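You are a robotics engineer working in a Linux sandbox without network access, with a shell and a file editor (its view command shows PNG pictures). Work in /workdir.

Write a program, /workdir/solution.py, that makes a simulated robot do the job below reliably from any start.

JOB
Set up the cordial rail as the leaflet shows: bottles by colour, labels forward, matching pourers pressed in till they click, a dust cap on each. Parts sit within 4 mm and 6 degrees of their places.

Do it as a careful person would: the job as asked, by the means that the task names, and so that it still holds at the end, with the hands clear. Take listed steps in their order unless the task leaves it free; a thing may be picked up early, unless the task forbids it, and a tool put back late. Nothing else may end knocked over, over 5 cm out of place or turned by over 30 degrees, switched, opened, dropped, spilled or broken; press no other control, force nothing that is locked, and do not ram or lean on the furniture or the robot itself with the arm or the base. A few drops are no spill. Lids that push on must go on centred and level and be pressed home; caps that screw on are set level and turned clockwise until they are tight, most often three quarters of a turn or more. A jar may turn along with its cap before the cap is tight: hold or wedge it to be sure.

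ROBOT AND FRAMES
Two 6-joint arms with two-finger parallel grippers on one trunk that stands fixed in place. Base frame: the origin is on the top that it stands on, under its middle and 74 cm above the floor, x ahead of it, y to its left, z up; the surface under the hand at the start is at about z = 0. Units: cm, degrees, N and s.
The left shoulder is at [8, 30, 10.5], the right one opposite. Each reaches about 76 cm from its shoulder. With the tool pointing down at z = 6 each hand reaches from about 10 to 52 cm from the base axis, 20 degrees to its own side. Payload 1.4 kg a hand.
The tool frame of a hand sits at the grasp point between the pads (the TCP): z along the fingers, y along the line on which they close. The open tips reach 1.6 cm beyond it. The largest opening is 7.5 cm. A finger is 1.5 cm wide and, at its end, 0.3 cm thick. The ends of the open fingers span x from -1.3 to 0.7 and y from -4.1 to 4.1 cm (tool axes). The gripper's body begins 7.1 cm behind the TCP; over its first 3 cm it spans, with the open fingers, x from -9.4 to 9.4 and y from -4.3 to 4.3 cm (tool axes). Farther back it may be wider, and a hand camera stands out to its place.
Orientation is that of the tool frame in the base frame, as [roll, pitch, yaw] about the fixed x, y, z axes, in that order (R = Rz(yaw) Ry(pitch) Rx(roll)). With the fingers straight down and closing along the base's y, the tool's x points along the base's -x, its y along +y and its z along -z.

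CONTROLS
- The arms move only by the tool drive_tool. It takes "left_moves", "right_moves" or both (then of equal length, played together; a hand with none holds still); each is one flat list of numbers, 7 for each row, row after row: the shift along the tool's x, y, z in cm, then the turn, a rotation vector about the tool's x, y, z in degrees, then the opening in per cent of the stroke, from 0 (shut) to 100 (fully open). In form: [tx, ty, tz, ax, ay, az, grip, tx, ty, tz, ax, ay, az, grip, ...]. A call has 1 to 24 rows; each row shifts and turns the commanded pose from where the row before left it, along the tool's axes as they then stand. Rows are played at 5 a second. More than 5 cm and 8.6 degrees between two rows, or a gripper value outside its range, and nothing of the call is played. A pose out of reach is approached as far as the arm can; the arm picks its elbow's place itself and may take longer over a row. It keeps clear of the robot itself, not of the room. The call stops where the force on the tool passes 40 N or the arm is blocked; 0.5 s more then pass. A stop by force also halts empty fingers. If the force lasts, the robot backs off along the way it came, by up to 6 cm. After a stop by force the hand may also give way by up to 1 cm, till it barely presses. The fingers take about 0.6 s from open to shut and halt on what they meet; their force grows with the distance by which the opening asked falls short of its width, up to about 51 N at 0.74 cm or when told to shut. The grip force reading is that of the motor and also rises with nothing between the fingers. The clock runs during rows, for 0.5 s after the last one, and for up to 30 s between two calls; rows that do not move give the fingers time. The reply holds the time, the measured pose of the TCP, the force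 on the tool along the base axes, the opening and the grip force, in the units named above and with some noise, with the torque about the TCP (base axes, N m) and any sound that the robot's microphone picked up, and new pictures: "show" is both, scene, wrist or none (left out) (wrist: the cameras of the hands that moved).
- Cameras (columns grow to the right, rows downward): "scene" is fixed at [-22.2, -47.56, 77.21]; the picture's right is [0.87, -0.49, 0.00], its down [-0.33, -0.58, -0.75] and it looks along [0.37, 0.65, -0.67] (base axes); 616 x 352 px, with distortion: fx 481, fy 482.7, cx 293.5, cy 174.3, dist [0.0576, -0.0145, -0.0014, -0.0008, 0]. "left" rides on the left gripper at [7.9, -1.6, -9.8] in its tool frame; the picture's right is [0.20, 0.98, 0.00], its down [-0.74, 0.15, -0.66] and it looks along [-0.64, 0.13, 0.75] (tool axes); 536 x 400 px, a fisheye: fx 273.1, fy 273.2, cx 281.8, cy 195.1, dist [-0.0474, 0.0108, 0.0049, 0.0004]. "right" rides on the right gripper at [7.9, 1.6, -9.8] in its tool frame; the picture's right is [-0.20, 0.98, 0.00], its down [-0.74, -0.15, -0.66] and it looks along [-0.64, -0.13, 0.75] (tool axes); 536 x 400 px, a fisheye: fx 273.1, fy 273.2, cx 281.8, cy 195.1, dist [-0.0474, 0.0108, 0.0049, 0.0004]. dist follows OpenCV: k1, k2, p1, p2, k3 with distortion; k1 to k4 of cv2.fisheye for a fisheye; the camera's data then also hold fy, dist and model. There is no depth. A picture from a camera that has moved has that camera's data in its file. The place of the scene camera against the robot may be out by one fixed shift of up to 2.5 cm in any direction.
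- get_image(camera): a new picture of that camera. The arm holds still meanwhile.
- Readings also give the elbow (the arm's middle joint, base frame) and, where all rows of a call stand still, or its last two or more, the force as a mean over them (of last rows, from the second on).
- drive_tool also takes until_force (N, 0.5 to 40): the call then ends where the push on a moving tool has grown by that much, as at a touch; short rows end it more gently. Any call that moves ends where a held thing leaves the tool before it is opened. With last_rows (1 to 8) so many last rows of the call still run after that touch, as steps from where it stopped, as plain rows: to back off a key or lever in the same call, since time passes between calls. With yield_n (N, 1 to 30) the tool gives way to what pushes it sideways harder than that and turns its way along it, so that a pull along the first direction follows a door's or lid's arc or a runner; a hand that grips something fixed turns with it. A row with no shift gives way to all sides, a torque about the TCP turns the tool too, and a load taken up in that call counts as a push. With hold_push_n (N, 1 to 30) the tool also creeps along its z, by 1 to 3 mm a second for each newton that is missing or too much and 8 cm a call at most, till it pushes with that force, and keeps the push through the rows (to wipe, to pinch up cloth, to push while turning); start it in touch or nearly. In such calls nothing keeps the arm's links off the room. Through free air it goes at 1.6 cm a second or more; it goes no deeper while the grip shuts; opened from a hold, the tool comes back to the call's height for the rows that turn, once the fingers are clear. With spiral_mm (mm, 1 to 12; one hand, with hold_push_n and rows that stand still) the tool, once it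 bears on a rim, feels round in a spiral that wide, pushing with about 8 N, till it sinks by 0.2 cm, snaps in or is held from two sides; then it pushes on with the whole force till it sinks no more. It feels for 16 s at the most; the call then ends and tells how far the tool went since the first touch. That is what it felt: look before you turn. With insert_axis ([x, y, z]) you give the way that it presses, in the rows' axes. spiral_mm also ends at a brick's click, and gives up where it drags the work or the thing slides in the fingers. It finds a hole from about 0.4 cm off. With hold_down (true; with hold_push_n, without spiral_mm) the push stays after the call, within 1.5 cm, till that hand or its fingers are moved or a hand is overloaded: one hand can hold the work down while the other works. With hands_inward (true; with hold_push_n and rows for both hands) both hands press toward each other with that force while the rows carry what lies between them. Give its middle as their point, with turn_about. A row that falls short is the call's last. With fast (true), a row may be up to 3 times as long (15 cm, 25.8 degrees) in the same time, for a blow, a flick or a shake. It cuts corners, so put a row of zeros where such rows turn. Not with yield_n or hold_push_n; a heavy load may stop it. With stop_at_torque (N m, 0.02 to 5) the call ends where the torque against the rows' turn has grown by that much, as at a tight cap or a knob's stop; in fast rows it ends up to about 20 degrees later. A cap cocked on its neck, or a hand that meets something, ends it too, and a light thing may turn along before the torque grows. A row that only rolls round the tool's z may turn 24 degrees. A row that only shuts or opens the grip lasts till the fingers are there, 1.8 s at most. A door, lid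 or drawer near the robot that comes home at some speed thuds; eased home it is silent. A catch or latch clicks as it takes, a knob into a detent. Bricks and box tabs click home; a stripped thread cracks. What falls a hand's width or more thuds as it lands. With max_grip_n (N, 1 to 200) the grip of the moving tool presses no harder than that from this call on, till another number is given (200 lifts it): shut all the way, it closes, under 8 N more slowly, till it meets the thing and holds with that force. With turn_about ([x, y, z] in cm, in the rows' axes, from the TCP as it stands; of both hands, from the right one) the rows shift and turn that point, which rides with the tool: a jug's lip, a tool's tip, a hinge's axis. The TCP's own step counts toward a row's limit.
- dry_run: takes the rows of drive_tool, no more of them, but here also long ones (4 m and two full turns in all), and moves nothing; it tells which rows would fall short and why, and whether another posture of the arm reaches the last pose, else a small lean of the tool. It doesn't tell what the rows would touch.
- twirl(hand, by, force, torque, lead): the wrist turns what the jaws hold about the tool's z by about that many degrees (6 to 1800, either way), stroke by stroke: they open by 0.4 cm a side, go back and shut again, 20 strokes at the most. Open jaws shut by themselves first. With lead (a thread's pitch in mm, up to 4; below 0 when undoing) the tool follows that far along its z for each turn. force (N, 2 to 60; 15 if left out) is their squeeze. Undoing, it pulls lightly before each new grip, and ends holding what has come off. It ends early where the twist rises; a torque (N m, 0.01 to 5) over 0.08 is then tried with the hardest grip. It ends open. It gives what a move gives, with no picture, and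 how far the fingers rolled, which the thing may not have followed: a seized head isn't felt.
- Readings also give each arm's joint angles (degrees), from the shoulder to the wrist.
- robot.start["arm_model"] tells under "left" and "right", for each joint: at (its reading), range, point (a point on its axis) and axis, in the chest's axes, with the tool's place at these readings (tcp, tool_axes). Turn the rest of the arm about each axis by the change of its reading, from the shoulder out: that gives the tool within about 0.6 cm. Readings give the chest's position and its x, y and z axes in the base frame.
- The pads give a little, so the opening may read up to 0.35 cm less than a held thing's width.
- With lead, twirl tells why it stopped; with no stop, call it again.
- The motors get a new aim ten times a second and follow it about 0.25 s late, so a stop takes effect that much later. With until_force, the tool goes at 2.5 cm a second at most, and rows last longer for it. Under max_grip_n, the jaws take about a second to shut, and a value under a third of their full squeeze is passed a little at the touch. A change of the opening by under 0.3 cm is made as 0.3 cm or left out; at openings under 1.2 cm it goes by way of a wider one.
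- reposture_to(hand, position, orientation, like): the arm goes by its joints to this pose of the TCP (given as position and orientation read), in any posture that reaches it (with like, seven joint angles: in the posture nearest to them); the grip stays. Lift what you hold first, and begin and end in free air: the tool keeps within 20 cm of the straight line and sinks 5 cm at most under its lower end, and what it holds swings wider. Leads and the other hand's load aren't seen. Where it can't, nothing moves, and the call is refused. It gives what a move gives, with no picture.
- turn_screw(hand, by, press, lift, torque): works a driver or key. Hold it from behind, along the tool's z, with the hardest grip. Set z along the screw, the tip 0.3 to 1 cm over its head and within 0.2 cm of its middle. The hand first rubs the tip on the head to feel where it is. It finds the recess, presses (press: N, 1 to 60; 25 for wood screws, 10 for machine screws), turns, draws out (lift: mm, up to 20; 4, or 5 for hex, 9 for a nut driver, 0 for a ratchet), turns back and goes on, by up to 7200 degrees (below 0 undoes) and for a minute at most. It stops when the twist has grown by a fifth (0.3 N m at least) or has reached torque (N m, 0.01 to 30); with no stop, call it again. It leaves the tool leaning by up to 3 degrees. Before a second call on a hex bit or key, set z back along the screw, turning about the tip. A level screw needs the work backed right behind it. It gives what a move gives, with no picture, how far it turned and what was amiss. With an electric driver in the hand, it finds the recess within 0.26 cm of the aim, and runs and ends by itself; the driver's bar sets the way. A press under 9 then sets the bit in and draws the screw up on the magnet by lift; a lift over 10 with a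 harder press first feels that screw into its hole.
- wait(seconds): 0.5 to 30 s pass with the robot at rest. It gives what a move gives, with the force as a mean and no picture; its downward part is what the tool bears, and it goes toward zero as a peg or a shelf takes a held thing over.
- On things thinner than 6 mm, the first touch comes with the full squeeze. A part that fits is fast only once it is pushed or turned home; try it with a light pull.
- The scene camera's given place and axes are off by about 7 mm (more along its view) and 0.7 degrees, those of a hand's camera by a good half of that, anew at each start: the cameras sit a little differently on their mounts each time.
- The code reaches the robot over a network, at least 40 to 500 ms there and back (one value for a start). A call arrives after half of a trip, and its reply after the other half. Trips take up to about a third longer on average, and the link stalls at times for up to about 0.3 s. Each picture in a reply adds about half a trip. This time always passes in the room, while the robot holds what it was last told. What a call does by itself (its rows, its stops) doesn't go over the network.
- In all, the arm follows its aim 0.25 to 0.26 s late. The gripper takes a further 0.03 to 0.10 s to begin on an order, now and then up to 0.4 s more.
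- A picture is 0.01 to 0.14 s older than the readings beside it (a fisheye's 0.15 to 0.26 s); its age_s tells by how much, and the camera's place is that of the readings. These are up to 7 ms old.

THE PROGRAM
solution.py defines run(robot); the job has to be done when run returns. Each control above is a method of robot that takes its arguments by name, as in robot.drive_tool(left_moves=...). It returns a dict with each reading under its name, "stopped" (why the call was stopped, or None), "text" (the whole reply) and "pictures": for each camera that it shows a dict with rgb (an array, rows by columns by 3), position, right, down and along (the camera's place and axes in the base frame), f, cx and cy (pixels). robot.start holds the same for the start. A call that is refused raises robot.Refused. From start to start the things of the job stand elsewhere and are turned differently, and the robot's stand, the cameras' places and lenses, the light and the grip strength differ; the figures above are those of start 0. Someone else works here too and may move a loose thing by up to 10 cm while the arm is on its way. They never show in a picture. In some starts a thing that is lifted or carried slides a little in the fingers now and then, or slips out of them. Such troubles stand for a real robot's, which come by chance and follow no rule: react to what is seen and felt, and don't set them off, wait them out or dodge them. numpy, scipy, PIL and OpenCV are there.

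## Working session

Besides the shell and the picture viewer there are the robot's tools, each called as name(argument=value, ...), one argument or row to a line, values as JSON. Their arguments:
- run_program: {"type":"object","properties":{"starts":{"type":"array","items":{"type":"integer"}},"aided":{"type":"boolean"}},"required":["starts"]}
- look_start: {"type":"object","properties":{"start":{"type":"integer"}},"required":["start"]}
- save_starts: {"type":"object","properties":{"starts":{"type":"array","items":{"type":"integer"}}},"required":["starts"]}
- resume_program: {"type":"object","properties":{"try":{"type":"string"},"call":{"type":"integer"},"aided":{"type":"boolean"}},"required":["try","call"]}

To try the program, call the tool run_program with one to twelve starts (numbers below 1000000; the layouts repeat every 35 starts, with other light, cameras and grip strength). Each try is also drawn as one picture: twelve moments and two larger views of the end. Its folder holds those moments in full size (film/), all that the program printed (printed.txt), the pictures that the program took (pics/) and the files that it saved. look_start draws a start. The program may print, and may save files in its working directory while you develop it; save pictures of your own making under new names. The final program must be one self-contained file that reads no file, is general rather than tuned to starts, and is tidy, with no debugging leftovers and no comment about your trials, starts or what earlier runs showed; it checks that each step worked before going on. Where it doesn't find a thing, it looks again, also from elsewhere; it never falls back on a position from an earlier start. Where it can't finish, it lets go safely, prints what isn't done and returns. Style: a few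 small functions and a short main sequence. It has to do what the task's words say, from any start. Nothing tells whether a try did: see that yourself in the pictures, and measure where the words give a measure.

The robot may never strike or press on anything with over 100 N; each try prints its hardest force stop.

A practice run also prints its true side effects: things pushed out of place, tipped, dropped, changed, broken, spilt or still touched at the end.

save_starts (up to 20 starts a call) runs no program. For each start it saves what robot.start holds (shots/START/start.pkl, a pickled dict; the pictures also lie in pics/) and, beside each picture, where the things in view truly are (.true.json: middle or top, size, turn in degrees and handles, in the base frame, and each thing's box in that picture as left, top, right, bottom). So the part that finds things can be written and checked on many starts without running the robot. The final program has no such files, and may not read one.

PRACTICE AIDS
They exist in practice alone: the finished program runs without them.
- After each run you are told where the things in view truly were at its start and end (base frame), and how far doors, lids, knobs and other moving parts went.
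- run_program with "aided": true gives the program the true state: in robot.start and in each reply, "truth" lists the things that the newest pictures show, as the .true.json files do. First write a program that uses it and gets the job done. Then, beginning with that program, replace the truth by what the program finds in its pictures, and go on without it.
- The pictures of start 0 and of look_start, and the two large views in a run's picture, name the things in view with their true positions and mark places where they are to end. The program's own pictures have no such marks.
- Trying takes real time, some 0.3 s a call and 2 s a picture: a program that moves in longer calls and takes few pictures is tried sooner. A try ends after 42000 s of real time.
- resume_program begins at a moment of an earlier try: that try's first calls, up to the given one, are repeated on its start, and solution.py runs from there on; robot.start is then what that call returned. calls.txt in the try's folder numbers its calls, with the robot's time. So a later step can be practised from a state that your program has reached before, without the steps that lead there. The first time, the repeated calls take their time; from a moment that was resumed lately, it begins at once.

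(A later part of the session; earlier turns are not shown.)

```bash
cd /workdir && cat p/g_choose.py p/h_handle.py
```

```text
# ---------------------------------------------------------------- choosing a grasp

SPINS = np.arange(0, 360, 10)


@dataclass
class Grip:
    """How a thing is held: a height on its axis meets a point (x, z) of the pads."""
    height: float
    pad: tuple
    width: float
    opening: float
    leans: tuple = range(-130, 131, 10)  # of the tool off the thing's axis, about its own y or x
    about: int = Y
    force: float = 40.0
    cost: float = 0.0
    for_seat: bool = True

    def holds(self):
        """Poses of the tool in the thing's frame, by their lean and their spin about its axis."""
        leans = turn(self.about, 180 - np.array(self.leans))[:, None]
        return turn(Z, SPINS) @ shift(z=self.height) @ leans @ shift(-self.pad[0], 0, -self.pad[1])


GRIPS = {"bottle": (Grip(8.8, (-0.3, 0.5), 5.2, 7.0, (*range(-130, -29, 10), *range(30, 131, 10))),
                    Grip(15.3, (-0.3, 0.6), 2.65, 4.6, cost=2.5)),
         "pourer": (Grip(4.3, (-0.15, 0.8), 0.9, 2.6, range(-50, 101, 10)),
                    Grip(4.3, (-0.15, 0.8), 0.9, 1.8, range(-50, 101, 10), cost=1.5),
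                    Grip(6.0, (-0.15, 0.9), 0.7, 1.7, range(-100, 121, 10), cost=3),
                    Grip(2.5, (-0.2, 0.8), 2.9, 4.5, for_seat=False),
                    Grip(1.0, (-0.15, 0.8), 1.7, 3.2, range(-220, -89, 10), cost=1, for_seat=False)),
         "cap": (Grip(3.7, (-0.15, 1.05), 1.7, 3.6, force=4),
                 Grip(4.2, (-0.15, 1.05), 1.7, 2.7, force=4, cost=1.5),
                 Grip(1.3, (-0.15, 1.05), 1.7, 3.0, force=4, cost=1.5, for_seat=False),
                 Grip(2.6, (-0.1, 1.2), 5.2, 6.6, (-90, 90), about=X, force=4, cost=2, for_seat=False))}
PRESS_GRIPS = {"pourer": Grip(4.2, (-0.15, 0.8), 0.9, 2.6, range(-50, 101, 10)),
               "cap": Grip(3.2, (-0.2, 0.6), 1.7, 3.6, force=22)}
# How far above its seat a thing starts to bind, and how hard it is pressed home.
BINDS, PRESS_FORCES = {"bottle": 0.0, "pourer": 0.3, "cap": 1.0}, {"pourer": 33, "cap": 27}
LIFTS = {"bottle": shift(z=4.6), "pourer": shift(z=4.0), "cap": shift(z=5.8)}
BACK, BOTTLE_WEIGHT = shift(z=-5), 3.4


@dataclass
class Place:
    """Where a thing goes: in or on a seat whose rim it meets so far above, or else on the table."""
    offset: np.ndarray = field(compare=False)
    seat: Thing = None
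    entry: float = field(default=0.0, compare=False)
    colour: int = DARK
    cost: float = 0.0

    @property
    def pose(self):
        return level(self.seat.pose @ self.offset) if self.seat else self.offset


@dataclass
class Move:
    cost: float
    arm: Arm
    thing: Thing
    grip: Grip
    hold: np.ndarray
    place: Place = None


def awkwardness(arm, thing, grip, tools, solids):
    """How bad each pose of the tool is for taking a thing up or setting it down; infinite if it can't be done."""
    lifts = grip in GRIPS[thing.kind]
    there, back, above = (joints_for(arm.base, stage) for stage in (tools, tools @ BACK, LIFTS[thing.kind] @ tools if lifts else tools))
    leeway = np.min([arm.leeway(joints) for joints in (there, back, above)], 0)
    room = np.where((leeway > 0) & (np.abs(tools[..., Z, Y]) < 0.52) & (np.abs(there - back).max(-1) < 40), 9.0, -9)
    way_in = [(there + part * (back - there), grip.opening, 0.3 * part) for part in (0, 1, 0.3, 0.6)]
    for joints, gap, spare in way_in + lifts * [(above, grip.width, 0.3)]:
        free = room > 0.15
        room[free] = np.minimum(room[free], clearance(arm, joints[free], solids, gap, floor=-0.6) - spare)
    cost = (1 + room / 2) / room ** 2 + (30 + 5 * leeway) / leeway ** 2
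    cost += 4 * tools[..., Z, Y] ** 2 + (there[..., 4] / 70) ** 2 + (there[..., 5] / 150) ** 2
    for mishap in arm.mishaps:
        cost += 2.5 * np.exp(-(((tools - mishap) / (0.6, 0.6, 0.6, 10)) ** 2).sum((-1, -2)))
    return np.where(room > 0.15, cost, np.inf)


def hold_costs(bench, thing, pose, solids, seated=False):
    """The cost of holding a thing at a pose, by arm, by grip and lean, and by spin."""
    def costs(arm, grip):
        tools, leans = pose @ grip.holds(), np.array(grip.leans)[:, None]
        cost = awkwardness(arm, thing, grip, tools, solids) + ((np.abs(leans) - 30) / 80) ** 2 + grip.cost / 2
        if thing.kind == "bottle":
            cost += ((np.abs(leans) - 30) / 46) ** 2 + (grip.height - 8.8) * norm(pose[:2, Z]) ** 2
        if seated:
            cost += np.where(grip.for_seat & (0 <= leans) & (leans <= 110), strain(arm, thing, tools).clip(0, 10) / 5, np.inf)
        return cost

    return np.array([np.vstack([costs(arm, grip) for grip in GRIPS[thing.kind]]) for arm in bench.arms])


def label_costs(thing, spins):
    """The cost of setting a thing down turned away from where its label belongs."""
    return (thing.kind == "bottle") * (wrap(spins) != 0) * (3 + np.abs(wrap(spins)) / 40) * (1 + thing.moves)


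def spare_places(bench, thing, slacks=(0,)):
    """Free places on the table: a pourer lies there, a cap or a fallen bottle may; with slack, raised and aslant."""
    radius, solids = max(part[2] for part in BULK[thing.kind]), obstacles(bench, thing)
    may_lie = {"bottle": 0.5 * (not thing.upright), "pourer": 1, "cap": 0.5}[thing.kind]
    for x, y, yaw, slant, chance in RANDOM.uniform((8, -1, 0, -1, 0), (55, 1, 360, 1, 1), (1500, 5)):
        point, slack = np.array([x, 35 * (y + y ** 3), 1]), RANDOM.choice(slacks)
        if on_table(bench.fixtures["rail"], point, 8) and (room := min(solid.distance(point) for solid in solids)) > 6.5:
            pose, cost = shift(*point[:2], slack) @ turn(Z, yaw), 8 * slack + 2 * abs(y) + 20 / room
            lying = turn(Y, 90 + 65 * slant * min(slack, 1)) @ shift(z=-thing.length / 2)
            if chance > may_lie:
                yield Place(pose, cost=cost)
            elif room > thing.length / 2 + 2:
                yield Place(pose @ shift(z=radius + abs(lying[Z, 3])) @ lying, cost=cost + 15 * (thing.kind == "bottle"))


def cheapest(bench, thing, grips, costs, place=None):
    arm, row, spin = np.unravel_index(np.argmin(costs), np.shape(costs))
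    grip, holds = [(grip, holds) for grip in grips for holds in grip.holds()][row]
    return Move(np.min(costs), bench.arms[arm], thing, grip, holds[spin], place)


def plan_take(bench, thing, solids):
    return cheapest(bench, thing, GRIPS[thing.kind], hold_costs(bench, thing, thing.pose, solids))


def plan_move(bench, thing, place, detours=False):
    """The next move of a thing: to its place, or to a spare one where it can be taken anew."""
    solids = obstacles(bench, thing)
    take, give = hold_costs(bench, thing, thing.pose, solids), hold_costs(bench, thing, place.pose, solids, seated=True)
    label_unseen = (thing.kind == "bottle") * (np.abs(np.abs(wrap(SPINS + 180)) - LABEL_HALF) > 45)
    onward = label_unseen + (give[..., None, :] + label_costs(thing, SPINS - SPINS[:, None])).min(-1)
    best = cheapest(bench, thing, GRIPS[thing.kind], take + onward, place)
    if not detours or not best.cost > take.min() + give.min() + 5:
        return best
    for count, spare in enumerate(spare_places(bench, thing)):
        if count > (30 if best.cost < 25 else 90):
            break
        rest = hold_costs(bench, thing, spare.pose, solids)
        detour = cheapest(bench, thing, GRIPS[thing.kind], take + rest + (rest + onward).min() + 4 + 3 * thing.moves, spare)
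        best = min(best, detour, key=lambda move: move.cost)
    return best if best.cost < np.inf else plan_take(bench, thing, solids)


def plan_clearing(bench, thing):
    """The move that takes away a loose thing which leaves no good hold on this one, if there is such a thing."""
    hemmed_in = plan_take(bench, thing, obstacles(bench, thing)).cost
    for other in bench.things if hemmed_in > 8 else ():
        if not other.place:
            move = plan_take(bench, other, obstacles(bench, other))
            if move.cost + plan_take(bench, thing, obstacles(bench, thing, other)).cost + 4 < hemmed_in:
                return move
    return None


def boxed_in(bench, places):
    """A pourer or cap that would be hard to get at once bottles stand in these places, if there is one."""
    small = [thing for thing in bench.things if thing.kind != "bottle" and not thing.place]
    solids = obstacles(bench, *(thing for thing in bench.things if not thing.place))
    later = solids + [solid for place in places for kind, z in (("bottle", 0), ("pourer", PLUG_HEIGHT))
                      for solid in Thing(kind, place.pose @ shift(z=z)).solids()]
    for thing in small:
        if thing.tries < 3 and plan_take(bench, thing, later).cost >= max(8, plan_take(bench, thing, solids).cost + 4):
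            return thing
    return None


def crowding(bench, kind, places):
    """How hard each of the places would be to get at with the others filled."""
    def cost(one):
        others = [solid for other in stand_ins if other is not one for solid in other.solids()]
        return -2 * np.log(np.exp(-hold_costs(bench, one, one.pose, solids + others, seated=True) / 2).sum() + 1e-6)

    solids = obstacles(bench, *(thing for thing in bench.things if thing.place in places))
    stand_ins = [Thing(kind, place.pose) for place in places]
    return [cost(one) for one in stand_ins]


def strain(arm, thing, tools):
    """How hard it is on the soft joints to press a thing home with the tool at each pose; at 10 they near their limit."""
    joints = joints_for(arm.base, tools)
    bend = np.nan_to_num(spring(joints - arm.offsets, -PRESS_FORCES.get(thing.kind, 0)))
    return ((bend / 10) ** 4).sum(-1) + (2 - arm.leeway(joints + bend)).clip(0) * 3


def plan_press(bench, thing):
    grip = PRESS_GRIPS[thing.kind]
    tools, blind = level(thing.pose) @ grip.holds(), np.array(grip.leans)[:, None] < 0
    costs = [awkwardness(arm, thing, grip, tools, obstacles(bench, thing)) + strain(arm, thing, tools) + 9 * blind for arm in bench.arms]
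    return cheapest(bench, thing, [grip], costs)


# ---------------------------------------------------------------- taking, giving and pressing

PROBES = ((0, 0), (0, 0), (0, -0.25), (0, 0.25), (0.25, 0), (-0.25, 0))
IN_HAND, LOOSE = np.array([0.4, 0.05, 0.4, 1, 3, 1]), np.array([1, 1, 0.5, 3, 3, 5])
SLIDES = [shift(x, 0, z) @ turn(Y, tilt) for x, z, tilt in product(*[np.linspace(-1.2, 1.2, 5)] * 2, range(-90, 91, 9))]
SEEN = 0.33


def refit(thing, view, spread=None):
    """Measures a resting thing anew, as the hand that took the picture sees it; tells whether it is there."""
    bench, before = view.arm.bench, thing.pose
    solids = bench.solids(thing) + (view.arm.held.solids() if view.arm.held else [])
    earlier = [other for other in bench.views if other.number >= thing.since and other is not view]
    views = nearest_views(earlier, thing.middle, solids, 4) + [view]
    spread = (FLAT if thing.upright else LYING) if spread is None else spread
    share = (fit if thing.done else locate)(thing, views, spread, solids)[-1]
    note("refit", thing, view, share, likeness(thing, [view], solids))
    if share < (SEEN / 2 if thing.kind == "rail" else SEEN):
        thing.pose = before
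    return thing.pose is not before


def refit_held(arm, views):
    """Measures how a thing sits in the fingers, in which it may have slid; a cap is oval in their squeeze."""
    def slid(slide):
        return replace(arm.held, pose=arm.tool @ slide @ arm.in_hand @ oval)

    def fitted(thing):
        if thing.kind == "bottle":
            locate(thing, views, (0.3, 0.3, 0.3, 1, 1, 8), solids, thing.pose @ shift(z=8))
        return fit(thing, views, IN_HAND, solids, arm.tool), thing.pose @ inv(oval)

    if not holding(arm):
        raise Setback(f"the {arm.held.name} has slipped out")
    squeeze, closing = (arm.held.kind == "cap") * max(1 - arm.gap / 1.8, 0), turn(Z, angle_of(*arm.in_hand[Y, 1::-1]))
    oval, solids = closing @ np.diag((1 - squeeze, 1 + squeeze, 1, 1)) @ inv(closing), arm.bench.solids()
    shares, pose = fitted(slid(np.eye(4)))
    if shares.min() < 0.45:
        likely = sorted(map(slid, SLIDES), key=lambda thing: -likeness(thing, views, solids))[:8]
        shares, pose = max([(shares + 0.05, pose), *map(fitted, likely)], key=lambda pair: pair[0].sum())
        note("slid", replace(arm.held, pose=pose), views[-1], shares)
    arm.held.pose, arm.in_hand = pose, inv(arm.tool) @ pose
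    for view in views:
        note("held" if view is views[-1] else "side", replace(arm.held, pose=pose @ oval), view, shares, arm.gap)
    return shares.mean() > SEEN


def holding(arm):
    return arm.held and abs(arm.gap - arm.held_by.width) < 0.25 + 0.15 * arm.held_by.width


def reach_for(move):
    """Brings the open fingers round a thing, measuring it twice on the way."""
    arm, thing, grip = move.arm, move.thing, move.grip
    planned, point = (level(thing.pose) if thing.upright else thing.pose) @ move.hold, apply(thing.pose, grip.height * UP)[0]

    def measured():
        if not refit(thing, look(arm), LOOSE if thing.place else None):
            thing.unsure, thing.since = not thing.place, arm.bench.looks
            raise Setback(f"the {thing.name} is not where it was")
        return shift(*apply(thing.pose, grip.height * UP)[0] - point) @ planned

    if move.cost == np.inf:
        raise Setback(f"no hand can get at the {thing.name}")
    arm.grip(grip.opening, grip.force)
    travel(arm, arm.solve(planned @ BACK), () if thing.place else (19, 12, 6))
    tool = measured()
    arm.creep(tool @ BACK, 1.0, 0.2)
    arm.slide(tool @ shift(z=-1))
    arm.creep(measured(), 0.4, 0.1)


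def grasp(move):
    arm, thing, grip = move.arm, move.thing, move.grip
    arm.handled = thing
    reach_for(move)
    arm.grip(0, grip.force)
    note("gripped", thing, None, arm.gap)
    pivot = inv(arm.tool) @ thing.pose @ shift(z=grip.height)
    squared = nudge(np.r_[pivot[:3, 3] * (1, 0, 1), np.degrees(np.cross(pivot[:3, Z], pivot[:3, Z] * (1, 0, 1)))])
    arm.held, arm.held_by, arm.in_hand = thing, grip, squared @ shift(*-pivot[:3, 3]) @ pivot @ shift(z=-grip.height)
    if not holding(arm):
        raise Setback(f"the {thing.name} is not between the fingers")
    if thing.kind == "bottle":
        arm.bear(BOTTLE_WEIGHT, arm.joints)


def carry(move):
    arm, thing = move.arm, move.thing
    grasp(move)
    thing.place, thing.moves, thing.clicked = None, thing.moves + 1, False
    arm.slide(LIFTS[thing.kind] @ arm.tool)
    refit_held(arm, [look(arm)])
    put(arm, move.place)


def trim(move):
    """Turns and centres a bottle in its pocket without lifting it out."""
    arm = move.arm
    grasp(move)
    look_at(arm.bench, [arm.held], [look(arm)])
    for _ in range(2):
        if measure(arm, move.place):
            arm.creep(shift(z=0.1) @ move.place.pose @ inv(arm.in_hand), 0.3, 0.08)
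    let_go(arm)


def press(move):
    grasp(move)
    push_home(move.arm)
    let_go(move.arm)


def measure(arm, place):
    """Measures the held thing, and any seat for it, which the other hand sees from the side; tells whether that worked."""
    if not place.seat:
        return refit_held(arm, [look(arm)])
    side, own = look(arm.other), look(arm)
    side.open &= ~hand_pixels(arm.other.lens, inv(side.pose) @ arm.tool, arm.gap)
    refit(place.seat, own)
    note("seat", place.seat, side)
    return refit_held(arm, [aligned(side, place.seat, arm.bench.solids(place.seat) + arm.held.solids()), own])


def hover(arm, places):
    """Brings the held thing over the handiest of the places; tells that place, and the thing's spin there."""
    thing, tools = arm.held, np.array([place.pose @ turn(Z, SPINS) @ inv(arm.in_hand) for place in places])
    costs = awkwardness(arm, thing, arm.held_by, tools, obstacles(arm.bench)) + strain(arm, thing, tools).clip(0, 10) / 5
    costs += label_costs(thing, SPINS) + [[place.cost] for place in places]
    if np.isinf(costs).all():
        raise Setback(f"the {thing.name} cannot be set down as it is held")
    best = np.unravel_index(costs.argmin(), costs.shape)
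    place, spin = places[best[0]], turn(Z, SPINS[best[1]])
    travel(arm, arm.solve(LIFTS[thing.kind] @ tools[best]))
    if place.seat:
        look_at(arm.bench, [replace(thing, pose=place.pose @ spin), thing], [look(arm)])
    return place, spin


def lower(arm, place, aside):
    """Lines the held thing up over its place, so much aside, and lets it down; tells whether it went in."""
    def over(height):
        return shift(z=height) @ place.pose @ aside @ inv(arm.in_hand)

    for height, tolerance in ((place.entry + 0.9, 0.2), (place.entry + 0.35, 0.08)) if place.seat else ((1.0, 0.3),):
        unseen = not measure(arm, place) and place.seat
        if unseen or norm(twist(inv(arm.tool) @ over(height))[3:]) > 15:
            return False
        arm.creep(over(height), 0.5, tolerance)
    bind = BINDS[arm.held.kind] if place.seat else 0
    for step in arm.line_to(over(bind), 0.35):
        arm.correct(step)
        if (arm.tool - step)[Z, 3] > 0.7:
            break
    seen = measure(arm, place)
    off = (arm.held.pose - place.pose)[:3, 3]
    note("down", arm.held, None, off, arm.lead)
    return not place.seat or (seen and off[Z] < bind + 0.9 and norm(off[:2]) < 0.7 and arm.held.pose[Z, Z] > 0.97)


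def push_home(arm):
    """Presses the held thing straight down into its seat, harder and harder, till it clicks or gives way."""
    thing, start = arm.held, arm.joints
    sink = arm.solve(shift(z=-np.clip((thing.pose - thing.place.pose)[Z, 3], 0.2, 1.2)) @ arm.tool) - start
    arm.heading = np.sign(sink) * (np.abs(sink) > 0.2 * np.abs(sink).max())
    for force in range(3, PRESS_FORCES[thing.kind] + 1, 3):
        off = (thing.pose - thing.place.pose)[:3, 3]
        if holding(arm) and not thing.clicked and off[Z] > -1 and norm(off[:2]) < 1.3:
            arm.bear(-force, start + sink * min(1, force / 21))
    note("press", thing, None, arm.load, thing.clicked, off, arm.aim - arm.motors, arm.gap)


def put(arm, place=None):
    """Sets the held thing down at a place, or else wherever that is handy, presses it home in a seat, and lets go."""
    thing, places = arm.held, [place] if place else list(spare_places(arm.bench, arm.held, (0, 0, 0, 0.4, 0.7, 1, 2, 3)))
    for probe in PROBES:
        place, spin = hover(arm, places)
        if lower(arm, place, shift(*probe) @ spin):
            thing.place = place.seat and place
            if thing.place and thing.kind in PRESS_GRIPS and strain(arm, thing, arm.tool) < 8:
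                park(arm.other)
                arm.grip(0, PRESS_GRIPS[thing.kind].force)
                push_home(arm)
            return let_go(arm)
        arm.slide(shift(z=max(0.3, (LIFTS[thing.kind] @ place.pose - thing.pose)[Z, 3])) @ arm.tool)
    raise Setback(f"the {thing.name} does not go in")


def let_go(arm):
    arm.relax()
    thing, arm.held = arm.held, None
    thing.since = arm.bench.looks
    arm.grip(arm.held_by.opening, 10)
    refit(thing, look(arm), LOOSE)
    arm.slide(arm.tool @ BACK)


def recover(arm):
    """Frees a hand after a setback: it eases off, backs away, and puts what it still carries on the table."""
    thing, bench = arm.held, arm.bench
    if thing and (thing.place or not holding(arm)):
        arm.relax()
        arm.take_command()
        arm.held, thing.since = None, bench.looks
        if not thing.place:
            lose(bench, thing)
        arm.grip(max(arm.gap + 1.8, arm.held_by.opening), 10)
    solids = obstacles(bench) + limbs(arm.other, arm.other.joints)
    if clearance(arm, arm.joints[None], solids, arm.gap, arm.held, arm.in_hand) < 3:
        back_off(arm, solids)
    arm.take_command()
    if arm.held:
        put(arm)


def lose(bench, thing):
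    """Takes a thing, and all that sat on it, to have fallen onto the table somewhere below."""
    thing.pose = shift(z=(not thing.upright) - thing.pose[Z, 3]) @ thing.pose
    thing.unsure, thing.place, thing.done = True, None, False
    for rider in bench.things:
        if rider.place and rider.place.seat is thing:
            lose(bench, rider)
```

```bash
cd /workdir && cat p/i_main.py p/x_tap.py p/x_run.py; cat ed.py dev.py
```

```text
# ---------------------------------------------------------------- the job

SURVEY = (((-40, 103, 80, 0, -15), (95, 60, 25, -10, -45, -75)),
          ((-27, 100, 78, 25, -105), (-35, 10, 55, 100, 135)),
          ((-22, 92, 70, -28, 108), (75, 30, -15, -60)))
PARTS = [*product(("bottle", "pourer"), range(len(COLOURS)), (1,)), ("cap", DARK, len(COLOURS))]
SEATED = np.array([0.15, 0.15, 0.3, 0.7, 0.7, 10])
TOLERANCES, MOST_TRIES, MOST_STEPS = (0.33, 0.28, 3.5), 12, 80


def rise(arm):
    """Lifts the hand straight up over all that may stand on the table, tilting it outward as far as it must."""
    start, swing, path = arm.tool, turn(Z, arm.joints[0]), []
    for z in np.arange(start[Z, 3] + 1, 27):
        tools = swing @ turn(Y, -np.arange(60.0)) @ inv(swing) @ start
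        tools[:, :3, 3] = *start[:2, 3], z
        joints = joints_for(arm.base, tools)
        path.append(joints[arm.leeway(joints).clip(None, 3).argmax()])
    arm.follow(path, pace=2.0)
    arm.follow([np.r_[arm.joints[0], -30, 80, 60, 0, 0], mirrored(arm, PARKED)])
    arm.take_command()


def sweep(arm, aside=0.0):
    """Pictures of all the table round an arm, from above everything on it."""
    views = []
    for posture, swings in SURVEY:
        for swing in swings:
            arm.follow([mirrored(arm, (swing + aside, *posture))], pace=4.0)
            views.append(look(arm))
    arm.follow([mirrored(arm, PARKED)], pace=4.0)
    return views


def find_missing(bench, plan):
    for kind, colour, count in PARTS:
        count -= sum((thing.kind, thing.colour) == (kind, colour) for thing in bench.things)
        if count:
            found = find_things(plan, kind, colour, count, bench.fixtures, bench.solids())
            bench.things += [replace(thing, since=plan.views[0].number) for thing in found]


def take_stock(bench):
    """Looks over the whole table, calibrates the arms on these pictures and finds everything in them."""
    for arm in bench.arms:
        rise(arm)
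    for arm in bench.arms:
        arm.tip_pixels = find_fingertips(sweep(arm))
    pairs = matches(bench.views)
    calibrate(bench.arms, bench.views, pairs)
    for arm in bench.arms:
        arm.table_colour = table_colour([view for view in bench.views if view.arm is arm])
    plan = Plan(list(bench.views))
    rail = find_rail(plan)
    bench.fixtures = {"rail": rail, "holder": find_holder(plan), "leaflet": find_leaflet(rail, spots(bench.views, pairs))}
    find_missing(bench, plan)
    if len(bench.things) < sum(count for *_, count in PARTS):
        search(bench)


def search(bench):
    """Looks over the whole table again, from other places, for what is missing or may have moved."""
    clear_hands(bench)
    bench.things = [thing for thing in bench.things if not thing.unsure]
    find_missing(bench, Plan([view for arm in bench.arms for view in sweep(arm, -RANDOM.uniform(5, 25))]))


def examine(bench, thing):
    """Finds a loose thing anew, from nearby and from two sides."""
    thing.unsure, views = True, []
    for _ in range(3):
        views.append(look_at(bench, [thing], views))
        solids = bench.solids(thing)
        found = find_things(Plan(views, thing.middle[:2], (16, 16)), thing.kind, thing.colour, 1, bench.fixtures, solids)
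        note("examine", found[0] if found else thing, views[-1], len(found))
        if found:
            thing.pose = found[0].pose
        if found and len(views) > 1:
            if thing.kind == "cap" and not thing.upright:
                find_open_end(thing, views + [look_at(bench, [thing], [])], solids)
            thing.unsure, thing.since, holder = False, views[0].number, replace(bench.fixtures["holder"])
            if fit(holder, views, FLAT, bench.solids(bench.fixtures["holder"])).min() > 0.55:
                bench.fixtures["holder"] = holder
            return
    search(bench)
    raise Setback(f"the {thing.name} had to be searched for")


def stack_of(bench, bottle):
    """A bottle and what has been put on it, from the bottom up."""
    return [thing for kind in BULK for thing in bench.things if thing.kind == kind and thing.base is bottle]


def misfit(thing):
    """How far a thing is from its place: sideways and upward in cm, and about its axis in degrees if it has a label."""
    off = thing.middle - replace(thing, pose=thing.place.pose).middle
    return norm(off[:2]), off[Z], abs(twist(inv(thing.place.pose) @ thing.pose)[5]) * (thing.kind == "bottle")


def judge(bench, thing, views):
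    """Measures a thing against its seat and marks whether it is as it should be; tells whether it is there at all."""
    seat, seated = thing.place.seat, replace(thing, pose=thing.place.pose)
    share = locate(seated, [aligned(view, seat, bench.solids(seat)) for view in views], SEATED, bench.solids(thing)).mean()
    note("inspect", seated, views[-1], share, np.array(misfit(seated)), wrap(angle_of(seated.pose[Y, X], seated.pose[X, X]) + 90))
    thing.done = share > 0.42 and np.less(misfit(seated), TOLERANCES).all() and (thing.kind != "pourer" or thing.clicked)
    if share > 0.42:
        thing.pose = seated.pose
    return share > 0.42 or refit(thing, views[-1], LOOSE)


def inspect(bench, bottle):
    """Looks at a pocket from two sides, and again if something seems amiss, and judges the parts in it."""
    rail, stack, views = bench.fixtures["rail"], stack_of(bench, bottle), []
    for _ in range(2):
        for _ in range(2):
            views.append(look_at(bench, stack, views))
        fit(rail, views, (1, 1, 0.3, 0.01, 0.01, 0.3), bench.solids(rail), bottle.place.pose)
        missing = [thing for thing in stack if not judge(bench, thing, views)]
        if all(thing.done for thing in stack):
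            break
    for thing in missing:
        lose(bench, thing)


def places_for(bench, kind):
    """Where the things of a kind belong: bottles behind their tags, pourers in bottles of their colour, caps on pourers."""
    rail, seats = bench.fixtures["rail"], [thing for thing in bench.things if thing.place]
    if kind == "bottle":
        return [Place(shift(0, y, POCKET_FLOOR) @ turn(Z, 180), rail, 3.0, colour) for y, colour in zip(POCKETS, rail.tags)]
    if kind == "pourer":
        return [Place(shift(z=PLUG_HEIGHT), seat, 2.0, seat.colour) for seat in seats if seat.kind == "bottle"]
    return [Place(shift(z=CAP_HEIGHT), seat, 4.4) for seat in seats if seat.kind == "pourer"]


def first_of(bench, pairs, places):
    """Of pairs of a thing and a place, the one that is easiest now and would suffer most from waiting."""
    urgency = crowding(bench, pairs[0][0].kind, places)
    return min(pairs, key=lambda pair: min(plan_move(bench, *pair).cost, 14) + 3 * pair[0].tries - urgency[places.index(pair[1])])


def bring_out(bench, thing, places):
    """Moves a thing to a free part of the table, where it waits for its turn, if a closer look bears out the need."""
    thing.tries += 1
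    examine(bench, thing)
    if boxed_in(bench, places) is thing:
        move = plan_clearing(bench, thing) or plan_take(bench, thing, obstacles(bench, thing))
        note("move", move.thing, None, move.cost, move.arm.name, GRIPS[move.thing.kind].index(move.grip), round(180 - angle_of(-move.hold[Z, X], move.hold[Z, Z]) % 360), "out")
        carry(move)


def advance(bench, kind, places):
    """Works on the thing that is easiest to bring to one of the places."""
    for thing in bench.things:
        if thing.unsure:
            examine(bench, thing)
    if kind == "bottle" and (thing := boxed_in(bench, places)):
        return bring_out(bench, thing, places)
    pairs = ([(thing, thing.place) for thing in bench.things if thing.place in places]
             or [(thing, place) for thing, place in product(bench.things, places)
                 if (thing.kind, thing.colour, thing.place) == (kind, place.colour, None)])
    if not pairs:
        bench.tries += places
        return search(bench)
    thing, place = first_of(bench, pairs, places)
    thing.tries += 1
    bench.tries.append(place)
    aside, high, turned = misfit(thing) if thing.place else (np.inf,) * 3
    if not thing.place:
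        examine(bench, thing)
    if kind != "bottle" and aside < 0.8:
        press(plan_press(bench, thing))
    else:
        move = plan_clearing(bench, thing) or plan_move(bench, thing, place, detours=turned > 15)
        note("move", move.thing, None, move.cost, move.arm.name, GRIPS[move.thing.kind].index(move.grip), round(180 - angle_of(-move.hold[Z, X], move.hold[Z, Z]) % 360), move.place is place)
        (trim if move.place and high < 1 and turned < 15 else carry)(move)
    if thing.place:
        inspect(bench, thing.base)


def next_places(bench):
    """The kind of thing whose turn it is, in the leaflet's order, and its places that are not right yet."""
    filled = [thing.place for thing in bench.things if thing.done]
    for kind in BULK:
        if places := [place for place in places_for(bench, kind) if place not in filled and bench.tries.count(place) < MOST_TRIES]:
            return kind, places
    return None


def review(bench):
    """Inspects every pocket once more."""
    for bottle in [thing for thing in bench.things if thing.kind == "bottle" and thing.place]:
        attempt(inspect, bench, bottle)


def undone(bench):
    """The parts that are not as the leaflet shows."""
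    done = [(thing.base.colour, thing.kind) for thing in bench.things if thing.done]
    return [f"the {kind} of the {name} cordial" for (colour, name), kind in product(enumerate(COLOURS), BULK) if (colour, kind) not in done]


def clear_hands(bench):
    for arm in bench.arms:
        park(arm)


def attempt(step, bench, *arguments):
    """Takes a step; if it meets with a setback, the hands are freed for the next."""
    try:
        step(bench, *arguments)
    except Setback as setback:
        print(f"Setback: {setback}")
        note("setback", None, None, str(setback))
        bench.busy.mishaps.append(bench.busy.tool)
        for _ in range(6):
            try:
                for arm in (bench.busy, bench.busy.other):
                    recover(arm)
                return
            except Setback as further:
                print(f"While freeing the hands: {further}")


def run(robot):
    bench = Bench(robot)
    attempt(take_stock, bench)
    work(bench)


def work(bench):
    for _ in range(MOST_STEPS):
        if not (task := bench.fixtures and next_places(bench)):
            break
        state(bench, task[0])
        attempt(advance, bench, *task)
        if not next_places(bench):
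            review(bench)
    attempt(clear_hands, bench)
    print("Not done: " + ", ".join(undone(bench)) if undone(bench) else "The rail is set up.")

import pickle,sys,time,traceback,os
np.set_printoptions(precision=2,suppress=True,linewidth=200)
class Tap:
    def __init__(s,robot):
        global TAP; TAP=s
        s.known={}; s.V=[]; s.r=robot; s.start=robot.start; s.Refused=robot.Refused; s.log=[('start',{},s.strip(robot.start))]; s.notes=[]; s.states=[]; s.t0=time.time()
    def strip(s,r):
        if 'truth' in r: r={**r,'truth':[s.known.setdefault(repr(t),t) for t in ({a:b for a,b in t.items() if 'box' not in a} for t in r['truth'])]}
        return {k:({c:{a:b for a,b in p.items() if a!='rgb'} for c,p in v.items()} if k=='pictures' else v) for k,v in r.items()}
    def __getattr__(s,n):
        def f(**k):
            r=getattr(s.r,n)(**k); s.log.append((n,k,s.strip(r))); return r
        return f
def tdump(t): return t and {k:(v.copy() if isinstance(v,np.ndarray) else v) for k,v in vars(t).items() if not isinstance(v,Place)}
def note(tag,thing=None,view=None,*a):
    if view and view.exact: thing=replace(thing,pose=view.tool@view.arm.mount@inv(view.pose)@thing.pose)
    TAP.notes.append((len(TAP.log)-1,tag,tdump(thing),view and view.index,a))
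_init=View.__init__
def _vinit(s,*a):
    s.meta={}; _init(s,*a); s.index=s.number; s.meta.update(arm=s.arm.name,bent=s.bent,gap=s.gap,call=len(TAP.log)-1,run=None,truth=TAP.log[-1][2].get('truth')); TAP.V.append(s.meta)
    b=cv2.imencode('.jpg',s.rgb,[cv2.IMWRITE_JPEG_QUALITY,93,cv2.IMWRITE_JPEG_SAMPLING_FACTOR,cv2.IMWRITE_JPEG_SAMPLING_FACTOR_444])[1].tobytes(); n=f'frames{s.number//300}.bin'
    with open(n,'ab') as f: s.meta['jpg']=(n,f.tell(),len(b)); f.write(b)
_place=View.place
def _vplace(s,play): _place(s,play); s.meta['play']=play
View.place=_vplace
View.__init__=_vinit
def state(bench,tag=''):
    TAP.states.append(dict(call=len(TAP.log)-1,tag=tag,n=len(TAP.V),things=[tdump(t) for t in bench.things],fix=[tdump(t) for t in bench.fixtures.values()],
      extra={},
      places=[t.place and (t.place.offset,bench.things.index(t.place.seat) if t.place.seat in bench.things else -1,t.place.entry,t.place.colour) for t in bench.things],
      arms=[{**{k:v for k,v in vars(a).items() if k not in('robot','bench','held','lens','held_by','handled')},'held':bench.things.index(a.held) if a.held in bench.things else None,'held_by':a.held_by and vars(a.held_by)} for a in bench.arms]))
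def save(bench):
    V=TAP.V
    pickle.dump((TAP.log,TAP.notes,TAP.states,V,{a.name:a.lens for a in bench.arms}),open('log.pkl','wb'))
def restore(robot,S,V,lens):
    robot.start={**robot.start,'pictures':lens}; bench=Bench(robot)
    def th(d): t=Thing.__new__(Thing); vars(t).update(pickle.loads(pickle.dumps(d))); return t
    bench.things=[th(d) for d in S['things']]; bench.fixtures={d['kind']:th(d) for d in S['fix']}; vars(bench).update(S['extra'])
    for a,d in zip(bench.arms,S['arms']): vars(a).update(d); a.held=None if d['held'] is None else bench.things[d['held']]; a.held_by=a.held_by and Grip(**{k:v for k,v in a.held_by.items() if k in Grip.__dataclass_fields__})
    for t,p in zip(bench.things,S.get('places',())): t.place=p and Place(p[0],bench.things[p[1]] if p[1]>=0 else bench.fixtures['rail'],*p[2:])
    if 'opened' in globals(): bench.views=[]
    for d in V:
        v=View.__new__(View); vars(v).update(d); v.meta={k:x for k,x in d.items() if k!='rgb'}; TAP.V.append(v.meta); v.arm=bench.arms[d['arm']=='right']; v.features=v.tints=None; v.exact=False; v.index=v.number=bench.looks; v.place(v.play); bench.looks+=1
        if 'opened' in globals() or v.rgb.size>9: bench.views.append(v)
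    return bench
import glob
def load5(run):
    L=pickle.load(open(f'/workdir/runs/{run}/log.pkl','rb'))
    if run[:3] in('026','028','029'):
        for s in L[2]: s['n']=sum(v['call']<=s['call'] for v in L[3])
    return L
def with_pics(run,log,V):
    for d in V: d['run']=d['run'] or run; d['rgb']=np.zeros((1,1,3),np.uint8)
    for d in V if 'opened' in globals() else V[-30:]:
        if 'jpg' in d and os.path.exists(n:=f"/workdir/runs/{d['run']}/{d['jpg'][0]}"): d['rgb']=cv2.imdecode(np.fromfile(n,np.uint8,d['jpg'][2],offset=d['jpg'][1]),1)
    return V
def resumed(robot,run,k):
    log,notes,S,V,lens=load5(run); return restore(robot,S[k],with_pics(run,log,V[:S[k]['n']]),lens)
import builtins,collections
SAID=collections.Counter()
def print(s): SAID[s.replace('Setback: ','').replace('; the commanded pose is now the measured one','')]+=1
def run(robot):
    robot=Tap(robot); bench=resumed(robot,*RESUME) if RESUME else Bench(robot)
    try:
        if not RESUME: attempt(take_stock,bench); state(bench,'stock')
        work(bench)
    except Exception: print(traceback.format_exc()[-600:])
    finally: builtins.print(' | '.join(f'{k} x{n}' if n>1 else k for k,n in SAID.items())); state(bench,'end'); save(bench)
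def sub(f,a,b):
    s=open(f'/workdir/p/{f}.py').read(); assert s.count(a)==1,(f,a,s.count(a)); open(f'/workdir/p/{f}.py','w').write(s.replace(a,b))
def fun(f,name,new):
    import ast
    s=open(f'/workdir/p/{f}.py').read(); L=s.split('\n'); N=[n for n in ast.walk(ast.parse(s)) if isinstance(n,(ast.FunctionDef,ast.ClassDef)) and n.name==name]; assert len(N)==1,(name,len(N)); n=N[0]
    a=min([n.lineno]+[d.lineno for d in n.decorator_list]); L[a-1:n.end_lineno]=new.strip('\n').split('\n') if new.strip() else []
    import re; open(f'/workdir/p/{f}.py','w').write(re.sub(r'\n{3,}(    (def|@))',r'\n\n\1',re.sub(r'\n{4,}','\n\n\n','\n'.join(L))))
import pickle,glob,sys,os,time,json
from mont import montage
def use(*parts):
    for n in parts: exec(compile(open(f'/workdir/p/{n}.py').read(),f'p/{n}.py','exec'),globals())
use('a_geom')
np.set_printoptions(precision=2,suppress=True,linewidth=220)
def load(run): return pickle.load(open(f'runs/{run}/log.pkl','rb'))
_P={}
def pic(run,call,cam):
    if (run,cam) not in _P:
        fs=sorted(glob.glob(f'runs/{run}/pics/*_{cam}.png'),key=lambda f:int(os.path.basename(f).split('_')[0]))
        _P[run,cam]=dict(zip([i for i,l in enumerate(load(run)[0]) if cam in l[2].get('pictures',{})],fs))
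    return cv2.imread(_P[run,cam][call])[:,:,::-1].copy()
def truth(log):
    T=[]
    for _,_,r in log:
        for t in r.get('truth',[]):
            if 'centre' in t and not any(u['name']==t['name'] and norm(np.subtract(u['centre'],t['centre']))<.8 for u in T): T.append(t)
    return T
def show(ims,cols,k=1,flip=True,labels=None):
    out=[]
    for i,im in enumerate(ims):
        im=im[:,:,::-1]
        if flip: im=im[::-1,::-1]
        im=cv2.resize(im,None,fx=k,fy=k,interpolation=cv2.INTER_CUBIC if k>1 else cv2.INTER_AREA); cv2.putText(im,str(labels[i] if labels else i),(4,16),0,.5,(0,255,0),1); out.append(im)
    montage(out,cols)
class Fake:
    def __init__(s,run,log):
        s.start=dict(log[0][2]); s.start['pictures']={c:{**p,'rgb':pic(run,0,c)} for c,p in s.start['pictures'].items()}
def survey_views(run):
    log,notes=load(run); R=Fake(run,log); arms={h:Arm(R,h,None) for h in BASES}; V=[]
    for a in arms.values(): a.first_bent=a.bent; a.errors=np.zeros(15)
    for n in notes:
        if n[1]=='view':
            a=arms[n[2]]; a.motors,a.heading,a.gap=n[3:6]; V.append(View(a,pic(run,n[0],n[2])))
    return list(arms.values()),V,truth(log)
S8=[f'008_start{s}' for s in (0,1,2,3,4,5,6,7,8,9,11)]
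def calibrated(run,again=False):
    arms,V,T=survey_views(run); f=f'runs/{run}/cal2.pkl'
    for a in arms: a.tip_pixels=find_fingertips([v for v in V if v.arm is a])
    if again or not os.path.exists(f):
        calibrate(arms,V); pickle.dump(([a.errors for a in arms],[v.play for v in V]),open(f,'wb'))
    E,Pl=pickle.load(open(f,'rb'))
    for a,e in zip(arms,E): a.set_errors(e)
    for v,p in zip(V,Pl): v.place(p)
    return arms,V,T
NAMES={'cherry':0,'red':0,'lemon':1,'yellow':1,'mint':2,'green':2,'violet':3,'purple':3}
def crop(v,at,half,n=240,img=None):
    a=np.array(at)-v.eye; d=norm(a); a=a/d; r=unit(np.cross(a,UP)); dn=np.cross(a,r); f=n/2/half*d
    yy,xx=np.mgrid[:n,:n]; W=a+((xx-n/2)[...,None]*r+(yy-n/2)[...,None]*dn)/f
    u=v.pixels(v.eye+W).astype(np.float32); im=cv2.remap(v.rgb if img is None else img,u,None,cv2.INTER_CUBIC)
    def pr(Y): Y=(np.array(Y)-v.eye)@np.c_[r,dn,a]; return Y[...,:2]/Y[...,2:]*f+n/2
    return im,pr
def dots(im,px,c=(0,255,255),r=1):
    for p in np.reshape(px,(-1,2)):
        if np.isfinite(p).all() and abs(p).max()<5000: cv2.circle(im,(int(p[0]*16),int(p[1]*16)),int(r*16),c,-1,cv2.LINE_AA,4)
def side(v,at,zr,half=4,k=40,step=1):
    at=np.array([at[0],at[1],0.]); r=unit(np.cross(at-v.eye,UP)); xs=np.arange(-half,half,1/k); zs=np.arange(zr[1],zr[0],-1/k)
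    im=cv2.remap(v.rgb,v.pixels(at+xs[None,:,None]*r+zs[:,None,None]*UP).astype(np.float32),None,cv2.INTER_CUBIC)
    for z in np.arange(np.ceil(zr[0]),zr[1],step):
        cv2.putText(im,f'{z:g}',(0,int((zr[1]-z)*k)+3),0,.4,(0,0,255),1)
        for x in np.arange(-half+1,half,step): dots(im,np.array([(x+half)*k,(zr[1]-z)*k]))
    return im
def xyz(T): return np.r_[T[:3,3],angle_of(T[1,0],T[0,0])]
def true_things(T):
    out=[]
    for t in T:
        w=t['name'].split(); k=w[-1]
        if k in BULK:
            th=Thing(k,shift(*t['centre'])@turn(Z,t['yaw'])@turn(Y,t['tilt'] if t['tilt']>30 else 0)@shift(z=-BULK[k][-1][1]/2),NAMES.get(w[0],DARK)); th.t=t; out.append(th)
    return out
def versus(th,TT):
    u=min([u for u in TT if u.name==th.name],key=lambda u:norm(u.middle-th.middle)); c=u.pose[:3,2]@th.pose[:3,2]
    return u,th.middle-u.middle,np.degrees(np.arccos(np.clip(abs(c) if th.kind=='cap' else c,-1,1)))
def draw(th,v,half=6,n=200,txt=''):
    im,pr=crop(v,th.middle if th.kind in BULK else th.pose[:3,3],half,n); dots(im,pr(apply(th.pose,outline(th,v.eye)[0])),r=.5); cv2.putText(im,txt,(4,n-6),0,.45,(255,0,0),1); return im
def ALL(): use(*[os.path.basename(f)[:-3] for f in sorted(glob.glob('/workdir/p/[b-j]_*.py'))],'x_tap')
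def mkthing(d): t=Thing.__new__(Thing); vars(t).update(pickle.loads(pickle.dumps(d))); return t
def opened(run,k=-1):
    log,notes,S,V,lens=load5(run); R=type('R',(),{})(); R.start=log[0][2]; R.Refused=Exception
    return restore(Tap(R),S[k],with_pics(run,log,V if k==-1 else V[:S[k]['n']]),lens),log,notes
def fm(x): return f'{x:.2f}' if isinstance(x,float) else str(x)
def notes_of(run,lo=0,hi=9999,tags=None):
    B,log,notes=opened(run)
    for c,tag,d,vi,a in notes:
        if lo<=c<=hi and (not tags or tag in tags):
            s=f'{c} {tag} '+(mkthing(d).name if d else '')+(f' v{vi}' if vi is not None else '')+' '+' '.join(map(fm,a))
            if vi is not None and d and B.views[vi].truth:
                try: u,e,an=versus(mkthing(d),true_things(B.views[vi].truth)); s+=f" | true {u.t['centre']} t{u.t['tilt']} y{u.t['yaw']:.0f} err {e} tilt {np.degrees(np.arccos(min(1,d['pose'][2,2]))):.1f}"
                except ValueError: pass
            print(s)
    return B,log,notes
def full(run,vis,k=1.15,cols=3):
    B,log,notes=opened(run); M={vi:cv2.resize(B.views[vi].rgb,None,fx=k,fy=k,interpolation=cv2.INTER_CUBIC) for vi in vis}
    for c,tag,d,vi,a in notes:
        if vi in vis and d: t=mkthing(d); v=B.views[vi]; dots(M[vi],(v.pixels(apply(t.pose,outline(t,v.eye)[0]))+.5)*k-.5,r=.6)
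    show(list(M.values()),cols,labels=vis)
def at_view(run,vi,cache={}):
    if run not in cache: cache.clear(); cache[run]=(opened(run),load5(run))
    (A,log,notes),(_,_,S,V,lens)=cache[run]; s=[s for s in S if s['n']<=vi][-1]; R=type('R',(),{})(); R.start=log[0][2]; R.Refused=Exception
    return restore(Tap(R),s,[],lens),A.views,notes
```

```bash
cd /workdir && cp -r p p_ctx8 && cat why.py ex.py top.py && export OMP_NUM_THREADS=1 && C=43,-20 python3 top.py 029_start14 18
```

```text
# why.py RUN state name : what blocks taking a thing
exec(open('/workdir/dev.py').read()); ALL()
B=opened(sys.argv[1],int(sys.argv[2]))[0]; th=[t for t in B.things if t.name==sys.argv[3] and not t.place][0]
print(th.middle,th.pose[:3,2])
def best(): m=plan_take(B,th,obstacles(B,th)); return f'{m.cost:.1f} {m.arm.name} h{m.grip.height} s{getattr(m.grip,"skew",0)} lean {round(180 - angle_of(-m.hold[Z, X], m.hold[Z, Z]) % 360)}'
print('all',best())
for k in list(B.fixtures):
    F=B.fixtures; B.fixtures={a:b for a,b in F.items() if a!=k}; print('without',k,xyz(F[k].pose),best()); B.fixtures=F
for t in list(B.things):
    if t is not th and norm((t.middle-th.middle)[:2])<20: T=B.things; B.things=[u for u in T if u.base is not t]; print('without',t.name,best()); B.things=T
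# ex.py RUN views.. : rate the guesses of an examine
exec(open('/workdir/dev.py').read()); ALL()
if __name__=='__main__':
    run=sys.argv[1]; vis=list(map(int,sys.argv[2:])); B,AV,notes=at_view(run,vis[0]); views=[AV[i] for i in vis]
    d=mkthing([n for n in notes if n[3]==vis[0] and n[1]=='examine'][0][2]); th=min([t for t in B.things if t.name==d.name],key=lambda t:norm(t.middle-d.middle))
    plan=Plan(views,th.middle[:2],(16,16)); solids=B.solids(th); R=[]; print(xyz(B.fixtures['holder'].pose))
    for pose in guesses(plan,th.kind,th.colour):
        t=rested(Thing(th.kind,pose,th.colour),B.fixtures); vs=nearest_views(views,t.middle,solids,6)
        if vs: sh=locate(t,vs,FLAT if t.upright else LYING,solids); R.append((likeness(t,vs,solids),sh,t))
    R.sort(key=lambda r:-r[0])
    for l,sh,t in R[:6]: print(f'{l:.2f}',sh,t.middle,t.pose[:3,2],overlaps(t,solids))
    show([draw(R[0][2],v,5,300) for v in views],3,1,flip=False)
# top.py RUN state... : plan view of the model
exec(open('/workdir/dev.py').read()); ALL()
def topview(B,c=(25,-5),R=62,k=6):
    xs=np.arange(c[0]+R*.62,c[0]-R*.62,-1/k); ys=np.arange(c[1]+R,c[1]-R,-1/k); im=np.full((len(xs),len(ys),3),255,np.uint8)
    P=np.stack(np.meshgrid(xs,ys,[0.],indexing='ij'),-1)[:,:,0]
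    COL=[(220,0,0),(220,200,0),(0,160,0),(130,0,200),(60,60,60)]
    for z in (0.2,.9,1.5,2.5,5,9,14,19):
        for so in KEEP_OUT+robot_solids(): im[so.distance(P+z*UP)<=0]=(150,150,170)
        for t in (*B.fixtures.values(),*B.things):
            for so in t.solids()[:2 if t.kind=='rail' else 9]: im[so.distance(P+z*UP)<=0]=np.array(COL[t.colour] if t.kind in BULK else (200,170,130))*(1-z/40)
    return im
if __name__=='__main__':
    ims=[topview(opened(sys.argv[1],int(k))[0],eval(os.environ.get('C','25,-5'))) for k in sys.argv[2:]]
    show(ims,2,1,flip=False,labels=sys.argv[2:])
```

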